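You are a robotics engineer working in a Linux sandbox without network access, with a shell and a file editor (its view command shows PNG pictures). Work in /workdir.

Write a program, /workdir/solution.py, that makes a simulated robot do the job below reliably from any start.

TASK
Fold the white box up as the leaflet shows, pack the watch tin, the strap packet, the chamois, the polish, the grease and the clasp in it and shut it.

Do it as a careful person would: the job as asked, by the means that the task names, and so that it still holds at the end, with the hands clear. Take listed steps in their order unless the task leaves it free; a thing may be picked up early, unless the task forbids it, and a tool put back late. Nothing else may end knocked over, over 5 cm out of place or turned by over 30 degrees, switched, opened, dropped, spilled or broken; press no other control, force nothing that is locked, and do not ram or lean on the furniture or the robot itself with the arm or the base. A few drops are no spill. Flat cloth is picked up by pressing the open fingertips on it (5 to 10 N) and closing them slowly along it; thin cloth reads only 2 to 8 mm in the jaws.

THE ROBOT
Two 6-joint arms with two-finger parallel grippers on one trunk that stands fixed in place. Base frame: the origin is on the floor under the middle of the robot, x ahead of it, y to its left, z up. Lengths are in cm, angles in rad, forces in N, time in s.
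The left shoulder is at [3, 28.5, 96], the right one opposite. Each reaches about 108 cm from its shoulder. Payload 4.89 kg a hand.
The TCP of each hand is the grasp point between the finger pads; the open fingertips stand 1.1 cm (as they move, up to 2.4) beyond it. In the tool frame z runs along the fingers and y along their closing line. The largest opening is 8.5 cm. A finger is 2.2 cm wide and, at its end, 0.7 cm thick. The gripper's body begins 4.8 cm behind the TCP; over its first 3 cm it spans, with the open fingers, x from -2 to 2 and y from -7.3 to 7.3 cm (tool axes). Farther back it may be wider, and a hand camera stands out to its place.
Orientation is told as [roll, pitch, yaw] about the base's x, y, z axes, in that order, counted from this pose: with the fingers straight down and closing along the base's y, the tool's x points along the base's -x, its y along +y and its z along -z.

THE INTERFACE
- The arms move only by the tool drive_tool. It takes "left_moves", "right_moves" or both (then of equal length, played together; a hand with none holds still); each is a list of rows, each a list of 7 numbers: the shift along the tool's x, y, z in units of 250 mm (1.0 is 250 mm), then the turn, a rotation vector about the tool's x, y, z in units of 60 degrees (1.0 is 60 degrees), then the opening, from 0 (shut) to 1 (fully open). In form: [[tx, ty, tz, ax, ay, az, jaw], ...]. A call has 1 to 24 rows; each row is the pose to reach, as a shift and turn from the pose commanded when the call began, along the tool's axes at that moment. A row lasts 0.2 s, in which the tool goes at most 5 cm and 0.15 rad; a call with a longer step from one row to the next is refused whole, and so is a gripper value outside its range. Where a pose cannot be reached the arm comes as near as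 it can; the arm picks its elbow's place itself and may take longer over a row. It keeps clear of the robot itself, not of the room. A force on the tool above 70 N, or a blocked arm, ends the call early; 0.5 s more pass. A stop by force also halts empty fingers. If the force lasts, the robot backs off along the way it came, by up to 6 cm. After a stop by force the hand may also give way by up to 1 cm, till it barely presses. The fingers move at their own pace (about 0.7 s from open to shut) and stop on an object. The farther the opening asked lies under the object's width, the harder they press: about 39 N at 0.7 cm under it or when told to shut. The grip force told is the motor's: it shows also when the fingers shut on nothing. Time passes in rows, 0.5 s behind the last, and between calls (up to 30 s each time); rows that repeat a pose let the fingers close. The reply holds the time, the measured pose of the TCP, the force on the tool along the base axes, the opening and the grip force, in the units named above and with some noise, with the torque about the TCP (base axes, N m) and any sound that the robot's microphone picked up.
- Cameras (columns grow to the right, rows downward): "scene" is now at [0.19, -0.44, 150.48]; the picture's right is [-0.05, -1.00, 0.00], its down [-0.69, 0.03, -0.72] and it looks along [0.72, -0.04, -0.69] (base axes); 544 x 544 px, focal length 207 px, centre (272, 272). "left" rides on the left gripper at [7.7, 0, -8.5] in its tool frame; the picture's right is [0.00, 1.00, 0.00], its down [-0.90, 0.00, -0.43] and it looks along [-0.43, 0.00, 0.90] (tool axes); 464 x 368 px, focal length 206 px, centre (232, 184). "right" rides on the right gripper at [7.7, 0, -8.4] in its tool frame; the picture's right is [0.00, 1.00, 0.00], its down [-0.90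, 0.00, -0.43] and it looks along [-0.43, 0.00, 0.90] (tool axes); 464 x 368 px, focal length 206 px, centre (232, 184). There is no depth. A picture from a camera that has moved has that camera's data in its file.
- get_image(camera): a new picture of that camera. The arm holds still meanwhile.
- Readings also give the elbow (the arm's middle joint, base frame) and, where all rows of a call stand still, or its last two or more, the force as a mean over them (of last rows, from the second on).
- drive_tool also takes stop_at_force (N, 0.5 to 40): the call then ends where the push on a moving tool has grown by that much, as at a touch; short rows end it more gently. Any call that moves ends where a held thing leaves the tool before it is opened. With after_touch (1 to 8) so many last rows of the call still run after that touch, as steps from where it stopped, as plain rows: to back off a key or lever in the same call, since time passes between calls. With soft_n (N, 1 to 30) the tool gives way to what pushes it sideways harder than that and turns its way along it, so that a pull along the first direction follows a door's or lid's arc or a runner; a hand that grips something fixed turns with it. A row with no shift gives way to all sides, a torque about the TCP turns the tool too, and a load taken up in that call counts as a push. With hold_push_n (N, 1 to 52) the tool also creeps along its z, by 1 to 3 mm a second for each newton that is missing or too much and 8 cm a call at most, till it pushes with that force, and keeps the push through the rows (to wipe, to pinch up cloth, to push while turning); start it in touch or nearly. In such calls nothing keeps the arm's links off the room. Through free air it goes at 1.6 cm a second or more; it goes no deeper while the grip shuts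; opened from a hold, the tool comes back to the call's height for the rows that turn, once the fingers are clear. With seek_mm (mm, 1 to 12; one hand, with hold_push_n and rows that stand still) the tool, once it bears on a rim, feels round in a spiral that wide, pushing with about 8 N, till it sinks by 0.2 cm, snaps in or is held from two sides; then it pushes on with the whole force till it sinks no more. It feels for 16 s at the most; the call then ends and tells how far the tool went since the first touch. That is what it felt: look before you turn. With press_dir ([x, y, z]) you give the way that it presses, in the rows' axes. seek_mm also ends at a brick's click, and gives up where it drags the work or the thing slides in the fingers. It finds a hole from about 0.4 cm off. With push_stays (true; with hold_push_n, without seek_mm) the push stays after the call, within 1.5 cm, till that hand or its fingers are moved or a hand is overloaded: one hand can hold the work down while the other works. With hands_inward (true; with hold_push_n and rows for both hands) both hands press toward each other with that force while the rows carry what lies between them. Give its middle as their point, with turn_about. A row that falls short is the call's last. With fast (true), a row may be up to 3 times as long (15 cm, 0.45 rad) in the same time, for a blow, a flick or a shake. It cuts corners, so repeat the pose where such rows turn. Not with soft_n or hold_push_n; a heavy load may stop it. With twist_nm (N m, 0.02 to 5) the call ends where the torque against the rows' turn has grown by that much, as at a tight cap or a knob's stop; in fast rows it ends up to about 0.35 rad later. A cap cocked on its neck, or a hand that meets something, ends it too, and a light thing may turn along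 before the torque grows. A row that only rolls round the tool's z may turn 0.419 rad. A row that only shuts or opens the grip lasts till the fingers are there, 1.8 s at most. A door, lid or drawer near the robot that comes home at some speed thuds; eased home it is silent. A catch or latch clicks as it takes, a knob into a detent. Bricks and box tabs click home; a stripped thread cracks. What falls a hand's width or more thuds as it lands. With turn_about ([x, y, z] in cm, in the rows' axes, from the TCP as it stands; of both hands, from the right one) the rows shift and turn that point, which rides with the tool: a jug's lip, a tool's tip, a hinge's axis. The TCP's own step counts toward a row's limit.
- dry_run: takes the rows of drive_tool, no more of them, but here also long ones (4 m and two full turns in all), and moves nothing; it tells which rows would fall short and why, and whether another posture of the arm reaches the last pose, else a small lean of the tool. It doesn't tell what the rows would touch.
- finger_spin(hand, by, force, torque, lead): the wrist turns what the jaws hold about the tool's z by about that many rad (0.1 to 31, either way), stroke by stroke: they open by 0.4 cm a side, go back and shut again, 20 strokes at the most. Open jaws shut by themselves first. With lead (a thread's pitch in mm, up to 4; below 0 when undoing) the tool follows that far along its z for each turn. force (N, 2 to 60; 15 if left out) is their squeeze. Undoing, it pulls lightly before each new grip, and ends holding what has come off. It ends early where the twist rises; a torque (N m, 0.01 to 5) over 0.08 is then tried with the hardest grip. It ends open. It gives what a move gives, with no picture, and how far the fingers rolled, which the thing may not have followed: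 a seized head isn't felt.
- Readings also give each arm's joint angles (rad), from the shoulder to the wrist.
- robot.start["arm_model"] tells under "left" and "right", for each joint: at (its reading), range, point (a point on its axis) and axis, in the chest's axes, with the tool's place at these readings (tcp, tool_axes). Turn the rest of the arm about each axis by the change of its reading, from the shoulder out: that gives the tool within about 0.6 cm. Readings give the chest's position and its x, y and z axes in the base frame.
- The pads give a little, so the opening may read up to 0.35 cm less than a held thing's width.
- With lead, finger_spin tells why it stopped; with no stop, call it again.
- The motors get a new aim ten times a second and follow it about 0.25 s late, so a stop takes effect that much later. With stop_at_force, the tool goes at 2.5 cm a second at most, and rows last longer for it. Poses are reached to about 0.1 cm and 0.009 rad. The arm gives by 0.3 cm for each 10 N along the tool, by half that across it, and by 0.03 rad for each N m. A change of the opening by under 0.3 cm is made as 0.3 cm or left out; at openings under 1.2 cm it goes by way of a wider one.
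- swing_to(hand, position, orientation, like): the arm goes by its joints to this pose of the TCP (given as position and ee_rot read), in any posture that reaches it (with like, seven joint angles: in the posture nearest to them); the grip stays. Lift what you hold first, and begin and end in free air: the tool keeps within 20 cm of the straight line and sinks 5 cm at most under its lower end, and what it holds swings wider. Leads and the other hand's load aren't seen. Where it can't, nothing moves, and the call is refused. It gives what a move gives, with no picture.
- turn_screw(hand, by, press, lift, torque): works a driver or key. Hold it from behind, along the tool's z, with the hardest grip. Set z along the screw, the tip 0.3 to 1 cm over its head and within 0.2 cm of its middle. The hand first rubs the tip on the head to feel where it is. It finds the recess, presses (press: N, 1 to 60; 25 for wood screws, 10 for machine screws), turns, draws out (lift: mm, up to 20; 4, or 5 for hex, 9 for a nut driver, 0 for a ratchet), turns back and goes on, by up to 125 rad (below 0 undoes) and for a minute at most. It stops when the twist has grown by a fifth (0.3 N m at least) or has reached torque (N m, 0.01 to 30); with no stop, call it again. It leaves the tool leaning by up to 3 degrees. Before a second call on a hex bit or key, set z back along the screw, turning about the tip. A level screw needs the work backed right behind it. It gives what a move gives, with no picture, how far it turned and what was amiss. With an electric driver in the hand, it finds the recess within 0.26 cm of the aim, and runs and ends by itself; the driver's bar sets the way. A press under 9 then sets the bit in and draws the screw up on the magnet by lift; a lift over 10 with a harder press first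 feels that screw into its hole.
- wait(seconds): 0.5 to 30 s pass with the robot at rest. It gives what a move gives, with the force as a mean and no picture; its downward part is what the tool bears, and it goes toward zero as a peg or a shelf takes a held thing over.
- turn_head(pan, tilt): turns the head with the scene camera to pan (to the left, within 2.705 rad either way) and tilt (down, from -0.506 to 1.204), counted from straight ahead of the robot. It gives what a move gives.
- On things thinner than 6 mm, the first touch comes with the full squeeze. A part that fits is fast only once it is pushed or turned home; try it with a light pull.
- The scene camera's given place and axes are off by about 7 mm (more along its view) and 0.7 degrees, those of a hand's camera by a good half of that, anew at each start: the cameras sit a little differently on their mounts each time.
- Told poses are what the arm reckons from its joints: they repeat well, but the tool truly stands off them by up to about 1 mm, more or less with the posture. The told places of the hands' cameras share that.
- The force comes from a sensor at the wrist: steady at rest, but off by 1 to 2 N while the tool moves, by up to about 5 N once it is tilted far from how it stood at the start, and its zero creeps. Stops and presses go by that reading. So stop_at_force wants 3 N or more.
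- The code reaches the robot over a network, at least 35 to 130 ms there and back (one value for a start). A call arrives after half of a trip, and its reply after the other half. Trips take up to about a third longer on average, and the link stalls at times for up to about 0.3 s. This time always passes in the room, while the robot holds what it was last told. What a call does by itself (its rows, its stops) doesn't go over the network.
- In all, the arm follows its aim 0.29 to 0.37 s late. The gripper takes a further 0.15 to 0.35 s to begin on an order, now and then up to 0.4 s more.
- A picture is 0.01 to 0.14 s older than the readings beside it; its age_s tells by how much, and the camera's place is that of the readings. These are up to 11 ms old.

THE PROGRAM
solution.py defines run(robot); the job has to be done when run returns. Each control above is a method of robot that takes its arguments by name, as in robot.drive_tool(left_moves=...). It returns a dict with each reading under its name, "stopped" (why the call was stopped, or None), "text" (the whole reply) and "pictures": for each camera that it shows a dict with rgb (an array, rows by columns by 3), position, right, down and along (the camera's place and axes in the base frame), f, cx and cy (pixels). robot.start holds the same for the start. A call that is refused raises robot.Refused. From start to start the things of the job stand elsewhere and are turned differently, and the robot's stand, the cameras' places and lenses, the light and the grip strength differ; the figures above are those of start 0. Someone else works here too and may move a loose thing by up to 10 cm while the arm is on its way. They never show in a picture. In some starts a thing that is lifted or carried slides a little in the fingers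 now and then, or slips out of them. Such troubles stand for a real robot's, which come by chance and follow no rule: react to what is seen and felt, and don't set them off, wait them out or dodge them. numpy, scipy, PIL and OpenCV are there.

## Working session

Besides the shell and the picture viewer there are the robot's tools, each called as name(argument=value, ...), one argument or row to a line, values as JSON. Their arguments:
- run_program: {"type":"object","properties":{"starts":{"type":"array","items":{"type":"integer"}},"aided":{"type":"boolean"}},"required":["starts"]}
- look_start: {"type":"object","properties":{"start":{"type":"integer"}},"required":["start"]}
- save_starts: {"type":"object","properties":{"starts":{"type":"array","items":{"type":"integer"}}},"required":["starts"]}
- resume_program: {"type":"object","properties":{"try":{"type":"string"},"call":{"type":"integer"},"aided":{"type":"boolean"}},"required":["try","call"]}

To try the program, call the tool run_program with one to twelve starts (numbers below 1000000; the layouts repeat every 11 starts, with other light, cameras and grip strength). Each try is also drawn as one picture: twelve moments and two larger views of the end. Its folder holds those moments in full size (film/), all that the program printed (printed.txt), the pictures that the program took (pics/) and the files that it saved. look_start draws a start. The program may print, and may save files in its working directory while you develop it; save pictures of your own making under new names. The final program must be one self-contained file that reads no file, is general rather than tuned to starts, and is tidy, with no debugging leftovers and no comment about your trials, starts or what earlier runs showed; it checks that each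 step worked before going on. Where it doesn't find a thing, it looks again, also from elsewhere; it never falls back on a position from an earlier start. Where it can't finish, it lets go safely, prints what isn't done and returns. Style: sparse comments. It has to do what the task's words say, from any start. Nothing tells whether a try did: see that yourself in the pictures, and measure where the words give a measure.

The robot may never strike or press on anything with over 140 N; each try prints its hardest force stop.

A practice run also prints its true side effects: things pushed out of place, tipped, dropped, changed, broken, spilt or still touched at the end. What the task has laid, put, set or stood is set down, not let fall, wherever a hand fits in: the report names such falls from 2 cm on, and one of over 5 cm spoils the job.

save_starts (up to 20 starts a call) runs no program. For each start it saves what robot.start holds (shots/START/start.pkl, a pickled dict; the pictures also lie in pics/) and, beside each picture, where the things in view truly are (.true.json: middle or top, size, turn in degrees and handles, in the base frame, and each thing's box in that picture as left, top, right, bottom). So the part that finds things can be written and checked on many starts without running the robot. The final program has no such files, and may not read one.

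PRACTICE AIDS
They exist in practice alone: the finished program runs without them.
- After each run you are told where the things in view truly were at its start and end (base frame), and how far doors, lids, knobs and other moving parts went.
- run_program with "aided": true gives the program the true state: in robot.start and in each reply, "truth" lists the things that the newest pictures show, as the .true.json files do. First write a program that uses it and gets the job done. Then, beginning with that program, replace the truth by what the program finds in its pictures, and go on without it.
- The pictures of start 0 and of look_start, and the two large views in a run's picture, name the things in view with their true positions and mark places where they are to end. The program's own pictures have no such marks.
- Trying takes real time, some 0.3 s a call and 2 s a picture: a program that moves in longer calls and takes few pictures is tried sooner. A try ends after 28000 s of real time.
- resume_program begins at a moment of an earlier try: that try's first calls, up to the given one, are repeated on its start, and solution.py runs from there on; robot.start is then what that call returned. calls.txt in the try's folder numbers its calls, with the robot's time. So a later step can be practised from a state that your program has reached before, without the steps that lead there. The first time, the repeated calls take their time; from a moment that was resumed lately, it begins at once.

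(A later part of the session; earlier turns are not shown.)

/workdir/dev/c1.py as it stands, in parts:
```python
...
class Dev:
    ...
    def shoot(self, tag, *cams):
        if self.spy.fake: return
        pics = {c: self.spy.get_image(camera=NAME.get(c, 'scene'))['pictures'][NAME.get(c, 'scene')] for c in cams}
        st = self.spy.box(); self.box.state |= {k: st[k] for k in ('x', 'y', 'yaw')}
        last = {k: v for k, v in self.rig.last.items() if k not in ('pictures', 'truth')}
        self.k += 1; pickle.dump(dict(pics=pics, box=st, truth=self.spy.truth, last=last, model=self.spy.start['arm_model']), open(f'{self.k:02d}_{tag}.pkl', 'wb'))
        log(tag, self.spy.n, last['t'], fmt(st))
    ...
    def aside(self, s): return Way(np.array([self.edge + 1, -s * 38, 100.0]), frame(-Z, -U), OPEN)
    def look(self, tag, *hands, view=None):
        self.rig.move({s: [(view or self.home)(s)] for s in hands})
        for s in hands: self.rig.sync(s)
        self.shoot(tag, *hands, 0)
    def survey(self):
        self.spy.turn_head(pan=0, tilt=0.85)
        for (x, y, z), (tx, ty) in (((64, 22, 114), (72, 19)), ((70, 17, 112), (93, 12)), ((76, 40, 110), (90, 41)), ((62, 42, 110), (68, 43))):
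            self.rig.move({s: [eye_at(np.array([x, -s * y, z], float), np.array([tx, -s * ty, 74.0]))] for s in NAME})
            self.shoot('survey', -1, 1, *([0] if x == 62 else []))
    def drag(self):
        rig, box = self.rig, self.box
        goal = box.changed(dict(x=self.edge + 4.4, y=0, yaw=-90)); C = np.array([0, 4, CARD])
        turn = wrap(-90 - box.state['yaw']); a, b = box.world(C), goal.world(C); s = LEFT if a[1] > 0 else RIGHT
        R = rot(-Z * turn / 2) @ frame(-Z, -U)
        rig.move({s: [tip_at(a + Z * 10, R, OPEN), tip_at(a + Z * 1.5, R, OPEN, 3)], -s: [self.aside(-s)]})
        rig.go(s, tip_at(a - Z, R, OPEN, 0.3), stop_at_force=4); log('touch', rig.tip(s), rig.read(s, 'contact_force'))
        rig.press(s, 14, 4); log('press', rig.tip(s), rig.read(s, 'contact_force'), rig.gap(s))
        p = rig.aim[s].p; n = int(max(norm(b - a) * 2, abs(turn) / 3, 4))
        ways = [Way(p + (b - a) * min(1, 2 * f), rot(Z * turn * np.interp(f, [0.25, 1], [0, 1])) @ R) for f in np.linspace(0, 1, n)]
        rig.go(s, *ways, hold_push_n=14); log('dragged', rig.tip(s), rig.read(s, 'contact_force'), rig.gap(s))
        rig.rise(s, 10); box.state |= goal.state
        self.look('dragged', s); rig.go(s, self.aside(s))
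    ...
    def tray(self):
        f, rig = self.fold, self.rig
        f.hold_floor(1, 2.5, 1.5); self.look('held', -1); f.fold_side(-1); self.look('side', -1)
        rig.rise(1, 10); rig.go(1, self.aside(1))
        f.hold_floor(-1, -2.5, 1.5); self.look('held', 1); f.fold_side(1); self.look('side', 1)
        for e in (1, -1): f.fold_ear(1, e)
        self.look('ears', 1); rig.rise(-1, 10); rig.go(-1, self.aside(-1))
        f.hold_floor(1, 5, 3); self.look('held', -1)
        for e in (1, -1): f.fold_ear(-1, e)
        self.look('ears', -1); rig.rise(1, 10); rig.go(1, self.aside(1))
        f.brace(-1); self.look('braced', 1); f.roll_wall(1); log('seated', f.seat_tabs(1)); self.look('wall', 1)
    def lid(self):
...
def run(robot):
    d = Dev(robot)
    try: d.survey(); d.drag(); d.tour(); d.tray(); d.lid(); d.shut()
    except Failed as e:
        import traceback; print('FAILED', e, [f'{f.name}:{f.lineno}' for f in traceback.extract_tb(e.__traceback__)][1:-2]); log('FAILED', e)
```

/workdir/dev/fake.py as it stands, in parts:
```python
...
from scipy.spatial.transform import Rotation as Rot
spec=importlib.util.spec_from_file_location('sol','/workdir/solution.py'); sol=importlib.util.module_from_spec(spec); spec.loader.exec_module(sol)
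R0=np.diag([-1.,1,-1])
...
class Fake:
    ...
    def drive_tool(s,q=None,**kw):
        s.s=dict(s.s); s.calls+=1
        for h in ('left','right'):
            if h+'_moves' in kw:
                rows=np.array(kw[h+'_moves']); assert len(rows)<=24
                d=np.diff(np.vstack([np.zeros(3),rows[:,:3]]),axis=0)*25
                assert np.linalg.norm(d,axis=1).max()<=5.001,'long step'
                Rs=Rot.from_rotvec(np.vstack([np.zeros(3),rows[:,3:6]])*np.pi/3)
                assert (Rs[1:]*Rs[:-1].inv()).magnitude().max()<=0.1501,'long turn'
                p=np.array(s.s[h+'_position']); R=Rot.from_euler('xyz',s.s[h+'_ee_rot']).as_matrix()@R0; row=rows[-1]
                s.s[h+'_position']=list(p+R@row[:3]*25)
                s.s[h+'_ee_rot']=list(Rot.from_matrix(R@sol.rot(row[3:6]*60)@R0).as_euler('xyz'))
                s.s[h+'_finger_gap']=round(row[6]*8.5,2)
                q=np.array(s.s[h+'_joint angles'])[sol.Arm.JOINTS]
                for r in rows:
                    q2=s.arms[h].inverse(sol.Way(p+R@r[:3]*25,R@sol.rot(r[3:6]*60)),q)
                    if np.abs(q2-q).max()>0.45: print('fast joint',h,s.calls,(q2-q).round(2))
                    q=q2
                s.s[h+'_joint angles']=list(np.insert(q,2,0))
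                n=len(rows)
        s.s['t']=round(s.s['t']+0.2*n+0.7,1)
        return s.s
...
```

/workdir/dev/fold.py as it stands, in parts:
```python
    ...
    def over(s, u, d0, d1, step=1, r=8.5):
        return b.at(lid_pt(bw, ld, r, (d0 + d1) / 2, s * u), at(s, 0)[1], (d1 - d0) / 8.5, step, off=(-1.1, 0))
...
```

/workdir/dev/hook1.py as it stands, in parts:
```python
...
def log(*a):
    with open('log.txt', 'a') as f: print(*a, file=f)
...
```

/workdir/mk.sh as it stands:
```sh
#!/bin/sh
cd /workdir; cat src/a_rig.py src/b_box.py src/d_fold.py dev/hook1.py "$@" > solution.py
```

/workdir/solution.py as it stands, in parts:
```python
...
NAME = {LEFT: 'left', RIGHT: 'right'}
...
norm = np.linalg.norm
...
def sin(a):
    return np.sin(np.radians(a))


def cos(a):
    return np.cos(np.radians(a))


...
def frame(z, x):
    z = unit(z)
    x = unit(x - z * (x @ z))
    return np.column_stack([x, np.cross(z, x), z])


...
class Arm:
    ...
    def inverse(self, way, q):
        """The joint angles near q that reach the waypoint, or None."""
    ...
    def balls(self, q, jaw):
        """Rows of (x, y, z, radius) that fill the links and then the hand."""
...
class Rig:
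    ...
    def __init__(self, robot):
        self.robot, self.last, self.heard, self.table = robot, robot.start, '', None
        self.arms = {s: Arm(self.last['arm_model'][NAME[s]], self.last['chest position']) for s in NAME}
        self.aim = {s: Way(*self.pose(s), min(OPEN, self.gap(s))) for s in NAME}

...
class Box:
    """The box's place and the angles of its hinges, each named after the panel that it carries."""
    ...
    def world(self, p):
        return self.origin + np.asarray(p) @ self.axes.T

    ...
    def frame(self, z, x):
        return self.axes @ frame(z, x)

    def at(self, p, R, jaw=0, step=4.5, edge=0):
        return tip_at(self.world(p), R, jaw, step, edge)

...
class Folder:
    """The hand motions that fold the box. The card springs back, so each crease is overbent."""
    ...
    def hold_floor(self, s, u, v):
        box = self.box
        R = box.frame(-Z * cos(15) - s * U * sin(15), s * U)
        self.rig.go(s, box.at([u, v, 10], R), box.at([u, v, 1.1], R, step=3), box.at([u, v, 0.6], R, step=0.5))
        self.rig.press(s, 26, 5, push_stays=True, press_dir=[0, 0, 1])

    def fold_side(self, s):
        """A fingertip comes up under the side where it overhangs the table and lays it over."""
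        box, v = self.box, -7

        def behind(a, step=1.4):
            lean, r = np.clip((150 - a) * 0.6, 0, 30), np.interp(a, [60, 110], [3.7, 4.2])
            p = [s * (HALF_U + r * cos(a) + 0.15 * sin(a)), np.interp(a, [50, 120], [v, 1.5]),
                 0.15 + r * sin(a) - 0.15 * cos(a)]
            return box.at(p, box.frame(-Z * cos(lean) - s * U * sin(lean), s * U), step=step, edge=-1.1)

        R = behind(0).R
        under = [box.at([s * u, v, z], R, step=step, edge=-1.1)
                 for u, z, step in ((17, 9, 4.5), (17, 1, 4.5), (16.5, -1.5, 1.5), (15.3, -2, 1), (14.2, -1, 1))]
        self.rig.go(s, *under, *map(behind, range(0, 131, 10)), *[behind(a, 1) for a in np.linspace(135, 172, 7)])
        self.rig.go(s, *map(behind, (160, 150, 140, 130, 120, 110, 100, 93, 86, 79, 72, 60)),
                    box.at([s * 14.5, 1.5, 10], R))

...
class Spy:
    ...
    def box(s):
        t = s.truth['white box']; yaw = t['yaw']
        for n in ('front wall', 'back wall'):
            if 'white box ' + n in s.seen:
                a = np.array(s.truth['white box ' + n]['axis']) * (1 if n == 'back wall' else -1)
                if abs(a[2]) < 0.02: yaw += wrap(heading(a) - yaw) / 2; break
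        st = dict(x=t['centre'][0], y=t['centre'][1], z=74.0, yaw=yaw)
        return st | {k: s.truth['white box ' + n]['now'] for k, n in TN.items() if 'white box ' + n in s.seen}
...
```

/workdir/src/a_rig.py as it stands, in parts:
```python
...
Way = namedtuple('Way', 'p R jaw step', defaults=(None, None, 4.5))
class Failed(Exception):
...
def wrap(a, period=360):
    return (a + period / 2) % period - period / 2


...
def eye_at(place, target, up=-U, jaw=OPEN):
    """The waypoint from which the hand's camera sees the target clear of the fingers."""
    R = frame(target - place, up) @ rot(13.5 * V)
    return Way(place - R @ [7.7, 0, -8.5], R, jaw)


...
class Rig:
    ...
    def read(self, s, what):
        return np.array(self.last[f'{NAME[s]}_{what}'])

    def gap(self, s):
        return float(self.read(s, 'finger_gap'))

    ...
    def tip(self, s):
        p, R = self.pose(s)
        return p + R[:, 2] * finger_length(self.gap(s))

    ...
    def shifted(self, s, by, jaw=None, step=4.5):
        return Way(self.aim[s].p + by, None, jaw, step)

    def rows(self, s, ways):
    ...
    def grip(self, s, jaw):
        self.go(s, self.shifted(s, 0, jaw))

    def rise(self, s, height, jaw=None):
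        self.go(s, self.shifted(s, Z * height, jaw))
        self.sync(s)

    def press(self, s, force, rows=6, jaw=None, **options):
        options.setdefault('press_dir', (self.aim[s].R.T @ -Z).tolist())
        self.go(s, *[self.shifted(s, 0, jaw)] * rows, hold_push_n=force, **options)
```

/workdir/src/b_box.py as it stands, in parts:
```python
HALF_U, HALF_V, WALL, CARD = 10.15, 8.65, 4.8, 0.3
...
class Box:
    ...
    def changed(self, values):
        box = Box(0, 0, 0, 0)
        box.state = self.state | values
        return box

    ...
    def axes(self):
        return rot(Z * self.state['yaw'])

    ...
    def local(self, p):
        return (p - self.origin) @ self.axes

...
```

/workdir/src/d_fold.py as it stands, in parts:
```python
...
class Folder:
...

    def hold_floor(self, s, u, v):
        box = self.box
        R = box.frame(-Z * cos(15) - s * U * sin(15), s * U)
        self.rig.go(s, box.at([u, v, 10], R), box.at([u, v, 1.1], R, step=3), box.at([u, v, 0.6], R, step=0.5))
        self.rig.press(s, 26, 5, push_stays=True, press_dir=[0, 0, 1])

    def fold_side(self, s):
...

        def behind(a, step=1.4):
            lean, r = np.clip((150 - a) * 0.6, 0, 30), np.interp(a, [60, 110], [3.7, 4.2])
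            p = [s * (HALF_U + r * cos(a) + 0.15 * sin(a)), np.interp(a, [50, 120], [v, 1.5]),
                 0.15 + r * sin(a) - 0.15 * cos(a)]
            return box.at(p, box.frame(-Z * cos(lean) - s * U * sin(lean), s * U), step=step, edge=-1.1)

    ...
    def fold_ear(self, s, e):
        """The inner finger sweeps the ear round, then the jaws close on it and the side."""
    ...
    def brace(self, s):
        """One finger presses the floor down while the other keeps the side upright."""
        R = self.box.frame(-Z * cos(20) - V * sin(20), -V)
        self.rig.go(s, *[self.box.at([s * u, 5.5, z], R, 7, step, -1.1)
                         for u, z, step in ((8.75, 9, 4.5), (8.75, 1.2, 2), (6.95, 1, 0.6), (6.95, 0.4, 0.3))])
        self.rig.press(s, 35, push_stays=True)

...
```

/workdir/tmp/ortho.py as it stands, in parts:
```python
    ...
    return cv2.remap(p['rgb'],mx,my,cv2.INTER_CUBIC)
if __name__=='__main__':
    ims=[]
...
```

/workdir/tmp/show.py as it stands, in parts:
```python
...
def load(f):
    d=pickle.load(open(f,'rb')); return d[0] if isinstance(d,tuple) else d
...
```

```bash
cd /workdir; cat > tmp/t.py <<'EOF'
import sys; sys.path.insert(0,'/workdir')
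from solution import *
st=pickle.load(open('/workdir/shots/2/start.pkl','rb'))
arms={s:Arm(st['arm_model'][NAME[s]],st['chest position']) for s in NAME}
q0={s:np.array([0.16,0.52,1.35,1.82,1.4,0.14]) for s in NAME}
class Rec:
    def __init__(s): s.w=[]
    def go(s,h,*w): s.w+=w
import re,inspect
src=inspect.getsource(Folder.fold_side).replace("def fold_side(self, s):","def fs(self, s, v):").replace("box, v = self.box, -7","box = self.box")
import textwrap; exec(textwrap.dedent(src))
def test(yaw,y,u,v,tilt,mode,edge=59):
    s=-1; box=Box(0,y,74,yaw); box.state['x']=edge-3.6-box.world([s*15.05,5.5,0])[0]
    f=Folder(Rec(),box); fs(f,s,5.5)
    if mode==0: R=box.frame(-Z*cos(tilt)+V*sin(tilt),-V)
    elif mode==1: R=frame(-Z*cos(tilt)+V*sin(tilt),-V)
    elif mode==2: R=box.frame(-Z*cos(tilt)+V*sin(tilt),U)
    q=arms[1].inverse(box.at([u,v,0.3],R),q0[1])
    if q is None: return 'unreach'
    B=arms[1].balls(q,0); q=q0[-1]; worst=(99,)
    for i,w in enumerate(f.rig.w):
        q=arms[-1].inverse(w,q)
        if q is None: return 'unreach L'
        A=arms[-1].balls(q,0); D=norm(A[:,None,:3]-B[None,:,:3],axis=2)-A[:,None,3]-B[None,:,3]
        k=np.unravel_index(D.argmin(),D.shape); worst=min(worst,(round(D.min(),1),i,int(k[0]),int(k[1])))
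    return '%.1f/%d/%d/%d'%worst
for u,v,tilt,mode in ((4,-5,15,0),(4,-5,25,0),(3,-6.5,25,0),(3,-6.5,25,1),(3,-6.5,20,1),(1,-6.5,25,1)):
    print(u,v,tilt,mode)
    for y in (-20,-6,8): print('  y',y,[test(yaw,y,u,v,tilt,mode) for yaw in (-40,-20,0,20,31,40)])
EOF
python3 tmp/t.py
```

```text
4 -5 15 0
  y -20 ['4.6/25/40/47', '4.6/25/40/47', '4.5/25/22/18', '0.6/23/22/18', '-1.3/24/22/18', '-2.5/24/22/18']
  y -6 ['4.6/25/40/47', '4.6/25/40/47', '4.6/25/40/47', '2.9/24/22/18', '0.7/24/22/18', '-0.9/25/22/18']
  y 8 ['4.6/25/40/47', '4.6/25/40/47', '4.6/25/40/47', '4.6/25/40/47', '2.7/0/23/3', '-0.9/0/23/3']
4 -5 25 0
  y -20 ['5.5/25/40/47', '5.5/25/40/47', '5.5/25/40/47', '4.4/24/22/18', '2.7/25/22/18', '0.1/38/23/6']
  y -6 ['5.5/25/40/47', '5.5/25/40/47', '5.5/25/40/47', '5.1/38/23/3', '1.9/38/23/3', '0.7/0/23/3']
  y 8 ['5.5/25/40/47', '5.5/25/40/47', '5.5/25/40/47', '5.5/25/40/47', '3.0/38/23/3', '-2.1/0/23/3']
3 -6.5 25 0
  y -20 ['5.9/25/40/47', '5.9/25/40/47', '5.9/25/40/47', '4.9/38/23/3', '3.8/38/23/2', '0.7/38/23/6']
  y -6 ['6.0/25/40/47', '5.9/25/40/47', '5.9/25/40/47', '5.9/25/40/47', '2.5/38/23/3', '0.9/0/23/3']
  y 8 ['5.9/25/40/47', '5.9/25/40/47', '5.9/25/40/47', '5.9/25/40/47', '3.9/38/23/3', '-1.2/0/23/3']
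3 -6.5 25 1
  y -20 ['9.2/25/40/46', '7.8/25/40/47', '5.9/25/40/47', '4.0/25/40/47', '2.1/18/25/18', '-0.3/18/25/18']
  y -6 ['9.2/25/40/46', '7.8/25/40/47', '5.9/25/40/47', '4.0/25/40/47', '3.0/25/40/47', '1.7/17/26/18']
  y 8 ['9.2/25/40/46', '7.8/25/40/47', '5.9/25/40/47', '4.0/25/40/47', '3.0/25/40/47', '2.4/25/40/47']
3 -6.5 20 1
  y -20 ['8.6/25/40/46', '7.1/25/40/47', '5.3/25/40/47', '3.2/19/25/18', '0.5/19/25/18', '-1.7/19/25/18']
  y -6 ['8.6/25/40/46', '7.1/25/40/47', '5.3/25/40/47', '3.6/25/40/47', '2.7/18/25/18', '0.2/18/25/18']
  y 8 ['8.6/25/40/46', '7.1/25/40/47', '5.3/25/40/47', '3.6/25/40/47', '2.8/25/40/47', '2.3/25/40/47']
1 -6.5 25 1
  y -20 ['7.8/25/40/46', '6.7/25/40/46', '4.9/25/40/47', '2.9/25/40/47', '1.9/25/40/47', '-0.4/17/25/18']
  y -6 ['7.8/25/40/46', '6.7/25/40/46', '4.9/25/40/47', '3.0/25/40/47', '1.9/25/40/47', '1.1/25/40/47']
  y 8 ['7.8/25/40/46', '6.7/25/40/46', '4.9/25/40/47', '3.0/25/40/47', '1.9/25/40/47', '1.1/25/40/47']
```

```bash
cd /workdir; python3 - <<'EOF'
s=open('src/d_fold.py').read()
a=s.index("    def hold_floor"); b=s.index("        def behind(a, step=1.4)")
s=s[:a]+'''    def touch_floor(self, s, u, v, lean):
        R = frame(-Z * cos(lean) + s * V * sin(lean), -s * V)
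        self.rig.go(s, self.box.at([u, v, 10], R), self.box.at([u, v, 1.8], R, step=3))
        if self.rig.go(s, self.box.at([u, v, -0.8], R, step=0.3), stop_at_force=4):
            raise Failed('the fingers did not meet the card')

    def hold_floor(self, s, u, v, lean=15):
        self.touch_floor(s, u, v, lean)
        self.rig.press(s, 26, 5, push_stays=True)

    def drag(self, s, by):
        self.touch_floor(s, 0, 1, 15)
        self.rig.go(s, *[self.rig.shifted(s, 0)] * 3, self.rig.shifted(s, by * 1.08, step=0.8), hold_push_n=8)
        self.rig.rise(s, 10)

    def carry(self, s, stations):
        """Takes the box by its raised side s and slides it through the stations."""
        rig, box, a = self.rig, self.box, self.box.state['side', s]
        up, root = s * U * cos(a) + Z * sin(a), np.array([s * HALF_U, 4, CARD / 2])
        R = box.frame(-up, -V)
        rig.go(s, box.at(root + up * 9, R, 3.4), box.at(root + up * 2, R, 3.4, 2))
        rig.grip(s, 0)
        if rig.gap(s) > 0.12:
            p, R = box.local(rig.aim[s].p), box.axes.T @ R
            ways = [Way(at.world(p + Z * 0.25), at.axes @ R) for at in stations]
            rig.go(s, *ways, ways[-1], Way(stations[-1].world(p)))
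            box.state |= stations[-1].state
        rig.grip(s, 2.55)
        rig.go(s, rig.shifted(s, -7 * rig.aim[s].R[:, 2], step=3))

    def fold_side(self, s, v):
        """A fingertip comes up under the side at v, where it overhangs the table, and lays it over."""
        box = self.box

'''+s[b:]
open('src/d_fold.py','w').write(s)
s=open('dev/c1.py').read()
a=s.index("    def drag(self)"); b=s.index("        for e in (1, -1): f.fold_ear(1, e)")
s=s[:a]+'''    def over(self, s):
        c = self.box.world([0, 4, 0]); return eye_at(np.array([self.edge + 2, c[1] / 2 - s * 14, 109]), np.array([c[0], c[1], 74]))
    def tour(self):
        c = self.box.world([0, 6, 0]); e = self.edge
        for s in NAME:
            self.rig.go(-s, self.aside(-s))
            for place, up in (([e + 6, -s * 8, 100], s * V), ([e + 1, -s * 10, 112], -U), ([e + 10, -s * 20, 98], -s * V), ([e - 4, -s * 3, 94], -U)):
                self.rig.go(s, eye_at(np.array(place, float), np.array([c[0], (c[1] + place[1]) / 2, 74]), up)); self.shoot('tour', s)
            self.rig.go(s, self.aside(s))
        self.shoot('tour', 0)
    def first(self):
        f, rig, box = self.fold, self.rig, self.box
        s = -1 if cos(box.state['yaw']) > 0 else 1
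        for k in range(3):
            by = U * (self.edge - 3.6 - box.world([s * 15.05, 5.5, 0])[0])
            if norm(by) < 0.7: break
            f.drag(-s, by); box.state['x'] += by[0]; self.look('dragged', -s, view=self.over)
        f.hold_floor(-s, -s * 4, -6.5, 28); log('held', rig.tip(-s)); self.look('held', s, view=self.over); f.fold_side(s, 5.5); self.look('side', s, view=self.over)
        rig.rise(-s, 10); rig.go(-s, self.aside(-s))
        st = box.state; st['side', s] = 82; turn = wrap(-90 - st['yaw'])
        f.carry(s, [box.changed(dict(x=np.interp(k, [0, 0.6], [st['x'], self.edge + 3.6]), y=np.interp(k, [0.5, 1], [st['y'], 0]), yaw=st['yaw'] + turn * min(1, k * 1.15))) for k in np.linspace(0, 1, 24)])
        self.look('turned', s)
        return s
    def tray(self):
        f, rig = self.fold, self.rig
        s = self.first()
        f.hold_floor(s, s * 2.5, 1.5); self.look('held', -s); f.fold_side(-s, -7); self.look('side', -s)
        for e in (1, -1): f.fold_ear(-s, e)
        self.look('ears', -s); rig.rise(s, 10); rig.go(s, self.aside(s))
        f.hold_floor(-s, -s * 5, 3); self.look('held', s)
        for e in (1, -1): f.fold_ear(s, e)
        self.look('ears', s); rig.rise(-s, 10); rig.go(1, self.aside(1))
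'''+s[s.index("        f.brace(-1)"):]
s=s.replace("d.survey(); d.drag(); d.tour();","d.survey(); d.tour();")
open('dev/c1.py','w').write(s)
s=open('dev/fake.py').read()
s=s.replace("        s.s['t']=round(","        s.s['stopped']='as was asked' if 'stop_at_force' in kw else None\n        s.s['t']=round(")
s=s.replace("                d=np.diff(","                if 'stop_at_force' in kw: rows=rows[:max(1,len(rows)-3)]\n                d=np.diff(",1)
s=s.replace("round(row[6]*8.5,2)","max(0.3,round(row[6]*8.5,2))")
open('dev/fake.py','w').write(s)
EOF
./mk.sh dev/c1.py; time python3 dev/fake.py 2 7 9 10 8
```

```text
== start 2
t 408.8 calls 156
== start 7
t 409.2 calls 156
== start 9
t 407.6 calls 156
== start 10
t 407.2 calls 156
== start 8
t 407.8 calls 156
real	0m30.522s
user	0m30.282s
sys	0m0.072s
```

run_program(
  starts=[2,9,7],
  aided=true,
)

```text
start 2: the program ran to its end; ended at 455 s after 214 calls; force stops 0; side effects: none; picture: runs/048_start2/film.png
truly, at the start (base frame, cm): white box middle [82.4, -6.3, 74.1], turned 31.0 degrees; watch tin middle [78.4, -31.2, 75.1], turned -5.0 degrees; white box inside top [82.3, -6.2, 74.3], turned 31.0 degrees; strap packet middle [79.3, -42.6, 74.9], turned -50.0 degrees; chamois middle [72.8, 32.1, 74.8], turned -79.0 degrees; polish middle [90.6, -36.3, 74.9], turned 71.0 degrees; grease middle [82.8, 50.7, 74.9], turned -53.0 degrees; clasp middle [78.2, 39.6, 74.8], turned -70.0 degrees; ink pad middle [33.5, -86.2, 76.8], turned 180.0 degrees; white box lid flap middle [66.3, 21.0, 74.1], turned to 0.0 degrees (shut 90.0, open 0.0); white box lid middle [71.4, 12.3, 74.1], turned to -0.0 degrees (shut 90.0, open 0.0); white box left lid wing middle [61.3, 6.7, 74.1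], turned to 0.0 degrees (shut 90.0, open 0.0); rubber stamp middle [22.5, -92.0, 79.9], turned 180.0 degrees; white box right lid wing middle [81.2, 18.5, 74.1], turned to 0.0 degrees (shut 90.0, open 0.0)
truly, at the end (base frame, cm): watch tin middle [78.4, -31.2, 75.1], turned -5.0 degrees; white box inside top [72.2, -0.1, 74.3], turned -90.0 degrees; strap packet middle [79.3, -42.6, 74.9], turned -50.0 degrees; chamois middle [72.8, 32.1, 74.8], turned -79.0 degrees; polish middle [90.6, -36.3, 74.9], turned 71.0 degrees; grease middle [82.8, 50.7, 74.9], turned -53.0 degrees; clasp middle [78.2, 39.6, 74.8], turned -70.0 degrees; white box right lid wing middle [72.5, -9.7, 76.9], turned to 92.7 degrees (shut 90.0, open 0.0); white box left lid wing middle [72.4, 9.5, 76.9], turned to 93.4 degrees (shut 90.0, open 0.0); white box right side middle [72.0, -10.2, 76.6], turned to 89.4 degrees (shut 90.0, open 0.0); white box left side middle [72.0, 10.1, 76.6], turned to 91.1 degrees (shut 90.0, open 0.0); white box lid middle [72.7, -0.1, 78.8], turned to 93.9 degrees (shut 90.0, open 0.0); white box wall top middle [63.7, -0.1, 78.9], turned to 91.5 degrees (shut 90.0, open 0.0); white box back wall middle [80.8, 0.0, 76.6], turned to 87.5 degrees (shut 90.0, open 0.0); white box lid flap middle [64.5, -0.1, 76.6], turned to 85.8 degrees (shut 90.0, open 0.0); white box inner wall middle [64.0, -0.1, 76.6], turned to 87.7 degrees (shut 90.0, open 0.0)
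truly, parts that move: white box lid flap turns from 90 (shut) to 0 (open) degrees: 0 at the start, 0 to 116.3 on the way, 85.8 at the end; white box lid turns from 90 (shut) to 0 (open) degrees: -0 at the start, -1.2 to 93.9 on the way, 93.9 at the end; white box left lid wing turns from 90 (shut) to 0 (open) degrees: 0 at the start, -0.4 to 172 on the way, 93.4 at the end; white box right lid wing turns from 90 (shut) to 0 (open) degrees: 0 at the start, -0.3 to 172 on the way, 92.7 at the end; white box left front ear turns from 90 (shut) to 0 (open) degrees: -0 at the start, -37.5 to 155.2 on the way, 90 at the end; white box left side turns from 90 (shut) to 0 (open) degrees: 0 at the start, 0 to 150.4 on the way, 91.1 at the end; white box front wall turns from 90 (shut) to 0 (open) degrees: -0 at the start, -0.1 to 90.6 on the way, 89.4 at the end; white box wall top turns from 90 (shut) to 0 (open) degrees: -0 at the start, -0 to 91.5 on the way, 91.5 at the end

start 9: the program ran to its end; ended at 445 s after 214 calls; force stops 0; side effects: none; picture: runs/048_start9/film.png
truly, at the start (base frame, cm): white box middle [79.4, -11.5, 74.1], turned 161.0 degrees; watch tin middle [93.8, -41.9, 75.1], turned 161.0 degrees; white box inside top [79.4, -11.6, 74.3], turned 161.0 degrees; strap packet middle [78.9, -52.5, 74.9], turned 118.0 degrees; chamois middle [88.3, 31.0, 74.8], turned -20.0 degrees; polish middle [98.1, -49.2, 74.9], turned -106.0 degrees; grease middle [108.5, 15.1, 74.9], turned -146.0 degrees; clasp middle [69.7, 30.8, 74.8], turned -128.0 degrees; ink pad middle [33.5, -96.2, 76.8], turned 180.0 degrees; white box right front ear middle [71.3, 3.3, 74.1], turned to -0.0 degrees (shut 90.0, open 0.0); white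 box right side middle [67.6, -7.4, 74.1], turned to 0.0 degrees (shut 90.0, open 0.0); rubber stamp middle [22.5, -102.0, 79.9], turned 180.0 degrees; white box right back ear middle [64.0, -17.8, 74.1], turned to 0.0 degrees (shut 90.0, open 0.0); white box wall top middle [84.0, 1.6, 74.1], turned to -0.0 degrees (shut 90.0, open 0.0)
truly, at the end (base frame, cm): watch tin middle [93.8, -41.9, 75.1], turned 161.0 degrees; white box inside top [72.0, -0.5, 74.3], turned -92.0 degrees; strap packet middle [78.9, -52.5, 74.9], turned 118.0 degrees; chamois middle [88.3, 31.0, 74.8], turned -20.0 degrees; polish middle [98.1, -49.2, 74.9], turned -106.0 degrees; grease middle [108.5, 15.1, 74.9], turned -146.0 degrees; clasp middle [69.7, 30.8, 74.8], turned -128.0 degrees; white box right lid wing middle [72.0, -10.1, 76.9], turned to 93.2 degrees (shut 90.0, open 0.0); white box left lid wing middle [72.6, 9.1, 76.9], turned to 93.1 degrees (shut 90.0, open 0.0); white box right side middle [71.5, -10.7, 76.6], turned to 89.8 degrees (shut 90.0, open 0.0); white box left side middle [72.2, 9.6, 76.6], turned to 91.5 degrees (shut 90.0, open 0.0); white box lid middle [72.6, -0.5, 78.8], turned to 93.7 degrees (shut 90.0, open 0.0); white box wall top middle [63.5, -0.2, 78.9], turned to 94.2 degrees (shut 90.0, open 0.0); white box back wall middle [80.6, -0.8, 76.6], turned to 87.4 degrees (shut 90.0, open 0.0); white box lid flap middle [64.4, -0.2, 76.6], turned to 85.9 degrees (shut 90.0, open 0.0); white box inner wall middle [63.9, -0.2, 76.5], turned to 84.9 degrees (shut 90.0, open 0.0)
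truly, parts that move: white box right front ear turns from 90 (shut) to 0 (open) degrees: -0 at the start, -46.9 to 154.6 on the way, 89.7 at the end; white box right side turns from 90 (shut) to 0 (open) degrees: 0 at the start, 0 to 153.1 on the way, 89.8 at the end; white box right back ear turns from 90 (shut) to 0 (open) degrees: 0 at the start, -46.8 to 168.2 on the way, 89.4 at the end; white box wall top turns from 90 (shut) to 0 (open) degrees: -0 at the start, -0 to 94.9 on the way, 94.2 at the end; white box back wall turns from 90 (shut) to 0 (open) degrees: -0 at the start, -1.3 to 89.8 on the way, 87.4 at the end; white box lid turns from 90 (shut) to 0 (open) degrees: -0 at the start, -1.2 to 93.7 on the way, 93.7 at the end; white box right lid wing turns from 90 (shut) to 0 (open) degrees: 0 at the start, 0 to 172 on the way, 93.2 at the end; white box left back ear turns from 90 (shut) to 0 (open) degrees: 0 at the start, -59.3 to 167.4 on the way, 89.5 at the end

start 7: the program ran to its end; ended at 460 s after 213 calls; force stops 0; side effects: none; picture: runs/048_start7/film.png
truly, at the start (base frame, cm): white box middle [80.0, -16.5, 74.1], turned 20.0 degrees; watch tin middle [69.3, -40.9, 75.1], turned 115.0 degrees; white box inside top [79.9, -16.4, 74.3], turned 20.0 degrees; strap packet middle [89.1, -53.3, 74.9], turned 77.0 degrees; chamois middle [86.5, 20.1, 74.8], turned 157.0 degrees; polish middle [94.5, -39.4, 74.9], turned 37.0 degrees; grease middle [94.9, 4.8, 74.9], turned -38.0 degrees; clasp middle [84.6, 27.1, 74.8], turned -130.0 degrees; white box left front ear middle [72.0, -31.4, 74.1], turned to -0.0 degrees (shut 90.0, open 0.0); white box left side middle [68.2, -20.8, 74.1], turned to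 0.0 degrees (shut 90.0, open 0.0)
truly, at the end (base frame, cm): white box middle [67.5, -3.6, 74.1], turned -110.0 degrees; watch tin middle [69.3, -40.9, 75.1], turned 115.0 degrees; white box inside top [67.7, -3.7, 74.3], turned -110.0 degrees; strap packet middle [89.1, -53.3, 74.9], turned 77.0 degrees; chamois middle [86.5, 20.1, 74.8], turned 157.0 degrees; polish middle [94.5, -39.4, 74.9], turned 37.0 degrees; grease middle [99.2, 5.1, 74.9], turned -30.0 degrees; clasp middle [84.6, 27.1, 74.8], turned -130.0 degrees; white box left lid wing middle [86.8, 1.6, 84.6], turned to 1.3 degrees (shut 90.0, open 0.0); white box right lid wing middle [78.8, -20.1, 84.6], turned to 0.0 degrees (shut 90.0, open 0.0); white box left side middle [71.0, 5.9, 76.6], turned to 91.3 degrees (shut 90.0, open 0.0); white box lid flap middle [86.8, -10.7, 93.4], turned to 0.0 degrees (shut 90.0, open 0.0); white box right side middle [64.0, -13.2, 76.6], turned to 89.5 degrees (shut 90.0, open 0.0); white box lid middle [82.7, -9.2, 84.3], turned to 28.9 degrees (shut 90.0, open 0.0); white box right back ear middle [72.8, -13.5, 76.6], turned to 88.9 degrees (shut 90.0, open 0.0); white box left back ear middle [77.9, 0.5, 76.5], turned to 90.5 degrees (shut 90.0, open 0.0)
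truly, parts that move: white box left front ear turns from 90 (shut) to 0 (open) degrees: -0 at the start, -42.9 to 155.3 on the way, 89.6 at the end; white box left side turns from 90 (shut) to 0 (open) degrees: 0 at the start, 0 to 151.9 on the way, 91.3 at the end; white box lid flap turns from 90 (shut) to 0 (open) degrees: 0 at the start, 0 to 0 on the way, 0 at the end; white box left back ear turns from 90 (shut) to 0 (open) degrees: 0 at the start, -42.8 to 169.1 on the way, 90.5 at the end; white box front wall turns from 90 (shut) to 0 (open) degrees: -0 at the start, -0.1 to 90.6 on the way, 89.4 at the end; white box wall top turns from 90 (shut) to 0 (open) degrees: -0 at the start, -0 to 97.2 on the way, 92.6 at the end; white box back wall turns from 90 (shut) to 0 (open) degrees: -0 at the start, -1.4 to 36.7 on the way, 35.2 at the end; white box lid turns from 90 (shut) to 0 (open) degrees: 0 at the start, -1.3 to 31.8 on the way, 28.9 at the end
```

```bash
cd /workdir; for k in 2 9 7; do echo "== $k"; grep -v "survey\|tour\|as was asked" runs/048_start$k/log.txt | cut -c1-190; done; ls runs/048_start2/*.pkl | xargs -n1 basename | tr '\n' ' '
cat > tmp/sh.py <<'EOF'
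import sys, pickle, numpy as np, cv2
def montage(ims,cols,sc=1,out='/workdir/tmp/m.png'):
    L=[]
    for name,im in ims:
        im=cv2.resize(np.ascontiguousarray(im),None,fx=sc,fy=sc,interpolation=cv2.INTER_CUBIC); cv2.putText(im,name,(5,18),0,0.55,(255,0,0),2); L.append(im)
    H=max(i.shape[0] for i in L); W=max(i.shape[1] for i in L)
    L=[np.pad(i,((0,H-i.shape[0]),(0,W-i.shape[1]),(0,0))) for i in L]
    while len(L)%cols: L.append(np.zeros_like(L[0]))
    cv2.imwrite(out,np.vstack([np.hstack(L[i:i+cols]) for i in range(0,len(L),cols)])[:,:,::-1])
if __name__=='__main__':
    ims=[]
    for f in sys.argv[3:]:
        for c,p in pickle.load(open(f,'rb'))['pics'].items():
            if c: ims.append((f.split('/')[-1][:-4]+' %d'%c,p['rgb']))
    montage(ims,int(sys.argv[2]),float(sys.argv[1]))
EOF
python3 tmp/sh.py 1 4 runs/048_start2/{15,16,17,19,20,22,23,24,26,27,28,29}_*.pkl
```

```text
== 2
dragged 42 59.4 x=76.40 y=-6.30 z=74.00 yaw=27.17
dragged 49 71.6 x=75.50 y=-6.20 z=74.00 yaw=26.91
held [ 82.   -10.19  74.79]
held 55 82.1 x=75.50 y=-6.20 z=74.00 yaw=26.91
side 61 97.9 x=75.80 y=-6.10 z=74.00 yaw=26.03 SL=80 ELf=-27
turned 72 121.3 x=66.70 y=-0.10 z=74.00 yaw=-89.71 SL=79 ELf=-26 ELb=-27
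held 78 131.3 x=66.70 y=-0.10 z=74.00 yaw=-89.71 SL=79 ELf=-26 ELb=-27
side 84 150.6 x=66.90 y=-0.10 z=74.00 yaw=-89.71 SL=79 ELf=-26 ELb=-26 SR=81 ERf=-34 ERb=-34
ears 92 168.5 x=67.00 y=-0.10 z=74.00 yaw=-89.71 SL=79 ELf=-26 ELb=-26 SR=75 ERf=85 ERb=89
held 100 184.8 x=66.90 y=0.00 z=74.00 yaw=-89.71 SL=79 ELb=-26 SR=75 ERf=85 ERb=89
ears 108 203.6 x=67.00 y=0.00 z=74.00 yaw=-89.21 SL=76 ELf=85 ELb=90 SR=75 ERf=85 ERb=89
braced 115 218.1 x=67.10 y=-0.70 z=74.00 yaw=-88.93 SL=88 ELf=85 ELb=90 SR=75 ERb=89
  stopped 123 stopped in row 6 (right hand): the held thing left the tool; the commanded pose is now the measured one
  stopped 124 stopped in row 1 (right hand): the held thing left the tool; the commanded pose is now the measured one
  stopped 126 stopped in row 3 (left hand): the held thing left the tool; the commanded pose is now the measured one
   heard: click, click
seated True
wall 145 284.2 x=67.20 y=-0.30 z=74.00 yaw=-88.93 front=89 top=86 inner=93 SL=91 ELf=90 ELb=89 ERb=88
gap 0.96
  stopped 149 stopped in row 4 (left hand): the held thing left the tool; the commanded pose is now the measured one
reckoned SL=82 x=72.20 y=-0.21 z=74.00 yaw=-88.93
lifted 158 312.5 x=72.30 y=-0.20 z=74.00 yaw=-89.21 front=89 top=84 inner=95 ELf=90 SR=89 ERf=90
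creased 165 329.7 x=72.30 y=-0.30 z=74.00 yaw=-90.00 front=90 top=90 inner=89 SL=91 ELf=90 ELb=90 SR=89 ERf=90 ERb=89
flap 174 350.1 x=72.30 y=-0.20 z=74.00 yaw=-90.00 lid=33 flap=59 SL=91 ELb=90 SR=90 ERb=89
wings 195 414.8 x=72.10 y=-0.10 z=74.00 yaw=-90.00 lid=34 flap=59 SL=91 WL=93 ELb=89 SR=89 WR=93 ERb=88
shut 210 452.7 x=72.00 y=-0.10 z=74.00 yaw=-90.00 front=89 top=92 inner=88 back=88 lid=94 SL=91 WL=93 ELb=90 SR=89 WR=93 ERb=89
shut 214 454.8 x=72.00 y=-0.10 z=74.00 yaw=-90.00 front=89 top=92 inner=88 back=88 lid=94 flap=86 SL=91 WL=93 SR=89 WR=93
== 9
dragged 42 55.4 x=76.10 y=-11.60 z=74.00 yaw=163.10
dragged 49 67.1 x=75.60 y=-11.70 z=74.00 yaw=163.10
held [81.35 -6.5  74.66]
held 55 77.2 x=75.60 y=-11.70 z=74.00 yaw=163.10
side 61 92.2 x=76.00 y=-11.80 z=74.00 yaw=164.15 SR=82 ERf=-33
turned 72 114.8 x=66.60 y=0.00 z=74.00 yaw=-90.00 SR=80 ERf=-32 ERb=-33
held 78 125.3 x=66.60 y=0.00 z=74.00 yaw=-90.00 SR=81 ERf=-32 ERb=-33
side 84 143.4 x=66.80 y=-0.10 z=74.00 yaw=-90.00 SL=81 ELb=-34 SR=81 ERf=-32 ERb=-33
ears 92 161.8 x=66.80 y=0.00 z=74.00 yaw=-90.00 SL=77 ELf=85 ELb=89 SR=81 ERf=-32 ERb=-33
held 100 177.8 x=66.70 y=-0.10 z=74.00 yaw=-90.00 SL=77 ELf=85 ELb=89 SR=81 ERb=-32
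ears 108 196.2 x=66.80 y=-0.10 z=74.00 yaw=-90.00 SL=77 ELf=85 ELb=89 SR=76 ERf=84 ERb=89
braced 115 210.7 x=66.90 y=-0.90 z=74.00 yaw=-90.00 SL=88 ELf=85 ELb=89 ERb=89
  stopped 123 stopped in row 6 (right hand): the held thing left the tool; the commanded pose is now the measured one
  stopped 125 stopped in row 3 (left hand): the held thing left the tool; the commanded pose is now the measured one
  stopped 127 stopped in row 3 (left hand): the held thing left the tool; the commanded pose is now the measured one
  stopped 136 stopped in row 8 (left hand): the held thing left the tool; the commanded pose is now the measured one
   heard: click, click
seated True
wall 146 279.6 x=67.20 y=-0.30 z=74.00 yaw=-90.79 front=89 top=85 inner=94 SL=92 ELf=90 ELb=89 ERb=89
gap 0.96
reckoned SR=82 x=72.20 y=-0.37 z=74.00 yaw=-90.79
lifted 158 305.5 x=72.30 y=-0.50 z=74.00 yaw=-91.07 front=90 top=83 inner=96 ELf=90 SR=89 ERf=90
creased 165 322.6 x=72.30 y=-0.50 z=74.00 yaw=-91.86 front=90 top=94 inner=85 SL=92 ELf=90 ELb=89 SR=90 ERf=90 ERb=89
flap 174 342.4 x=72.20 y=-0.50 z=74.00 yaw=-92.00 lid=33 flap=59 SL=92 ELb=89 SR=90 ERb=89
wings 195 406.8 x=72.20 y=-0.50 z=74.00 yaw=-92.00 lid=34 flap=59 SL=92 WL=93 ELb=89 SR=90 WR=93 ERb=89
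shut 210 443.6 x=71.90 y=-0.50 z=74.00 yaw=-91.86 front=89 top=94 inner=85 back=87 lid=94 flap=86 SL=92 WL=93 ELb=90 SR=90 WR=93 ERb=89
shut 214 445.3 x=71.90 y=-0.50 z=74.00 yaw=-91.86 front=89 top=94 inner=85 back=87 lid=94 flap=86 SL=92 WL=93 SR=90 WR=93
== 7
dragged 42 61.0 x=72.70 y=-16.60 z=74.00 yaw=15.85
dragged 49 73.2 x=71.80 y=-16.50 z=74.00 yaw=15.00
held [ 77.31 -21.7   74.73]
held 55 84.0 x=71.80 y=-16.50 z=74.00 yaw=15.00
side 61 99.5 x=72.10 y=-16.40 z=74.00 yaw=14.23 SL=81 ELf=-32
turned 72 122.5 x=62.50 y=0.00 z=74.00 yaw=-90.00 SL=81 ELf=-32 ELb=-32
held 78 133.1 x=62.60 y=0.00 z=74.00 yaw=-90.00 SL=81 ELf=-32 ELb=-32
side 84 152.3 x=62.70 y=0.00 z=74.00 yaw=-90.00 SL=81 ELf=-32 ELb=-32 SR=82 ERb=-36
ears 92 170.7 x=62.80 y=0.00 z=74.00 yaw=-90.00 SL=81 ELf=-32 ELb=-32 SR=76 ERf=85 ERb=89
held 100 186.8 x=62.70 y=0.10 z=74.00 yaw=-90.00 SL=81 ELb=-32 SR=76 ERf=85 ERb=89
ears 108 206.0 x=62.80 y=0.10 z=74.00 yaw=-90.00 SL=74 ELf=85 ELb=91 SR=76 ERf=85 ERb=89
braced 115 220.0 x=62.90 y=-0.80 z=74.00 yaw=-90.00 SL=85 ELf=85 ELb=91 ERb=89
  stopped 116 stopped in row 20 (left hand): the held thing left the tool; the commanded pose is now the measured one
  stopped 123 stopped in row 5 (left hand): the held thing left the tool; the commanded pose is now the measured one
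   heard: click, click
  stopped 140 stopped in row 2 (left hand): the held thing left the tool; the commanded pose is now the measured one
seated True
wall 144 289.7 x=63.00 y=-0.20 z=74.00 yaw=-90.00 front=89 top=87 inner=92 SL=91 ELf=90 ELb=90 ERb=89
gap 0.97
  stopped 148 stopped in row 4 (left hand): the held thing left the tool; the commanded pose is now the measured one
reckoned SL=82 x=70.00 y=-0.20 z=74.00 yaw=-90.00
lifted 157 317.9 x=70.10 y=-0.20 z=74.00 yaw=-90.79 front=89 top=86 inner=93 ELf=90 SR=89 ERf=90
creased 164 335.0 x=70.10 y=-0.20 z=74.00 yaw=-91.07 front=90 top=91 inner=88 back=36 SL=91 ELf=90 ELb=91 SR=89 ERf=90 ERb=89
flap 173 356.1 x=69.70 y=-1.00 z=74.00 yaw=-97.00 lid=24 SL=91 ELb=90 SR=90 ERb=89
wings 194 420.5 x=69.70 y=-1.00 z=74.00 yaw=-97.00 lid=24 SL=91 ELb=90 SR=90 ERb=89
shut 209 457.0 x=67.50 y=-3.60 z=74.00 yaw=-109.94 back=35 lid=29 SL=91 SR=90 ERb=89
shut 213 459.8 x=67.50 y=-3.60 z=74.00 yaw=-110.00 lid=29 SL=91 ELb=90 SR=90 ERb=89
01_survey.pkl 02_survey.pkl 03_survey.pkl 04_survey.pkl 05_tour.pkl 06_tour.pkl 07_tour.pkl 08_tour.pkl 09_tour.pkl 10_tour.pkl 11_tour.pkl 12_tour.pkl 13_tour.pkl 14_dragged.pkl 15_dragged.pkl 16_held.pkl 17_side.pkl 18_turned.pkl 19_held.pkl 20_side.pkl 21_ears.pkl 22_held.pkl 23_ears.pkl 24_braced.pkl 25_wall.pkl 26_lifted.pkl 27_creased.pkl 28_flap.pkl 29_wings.pkl 30_shut.pkl 31_shut.pkl 
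```

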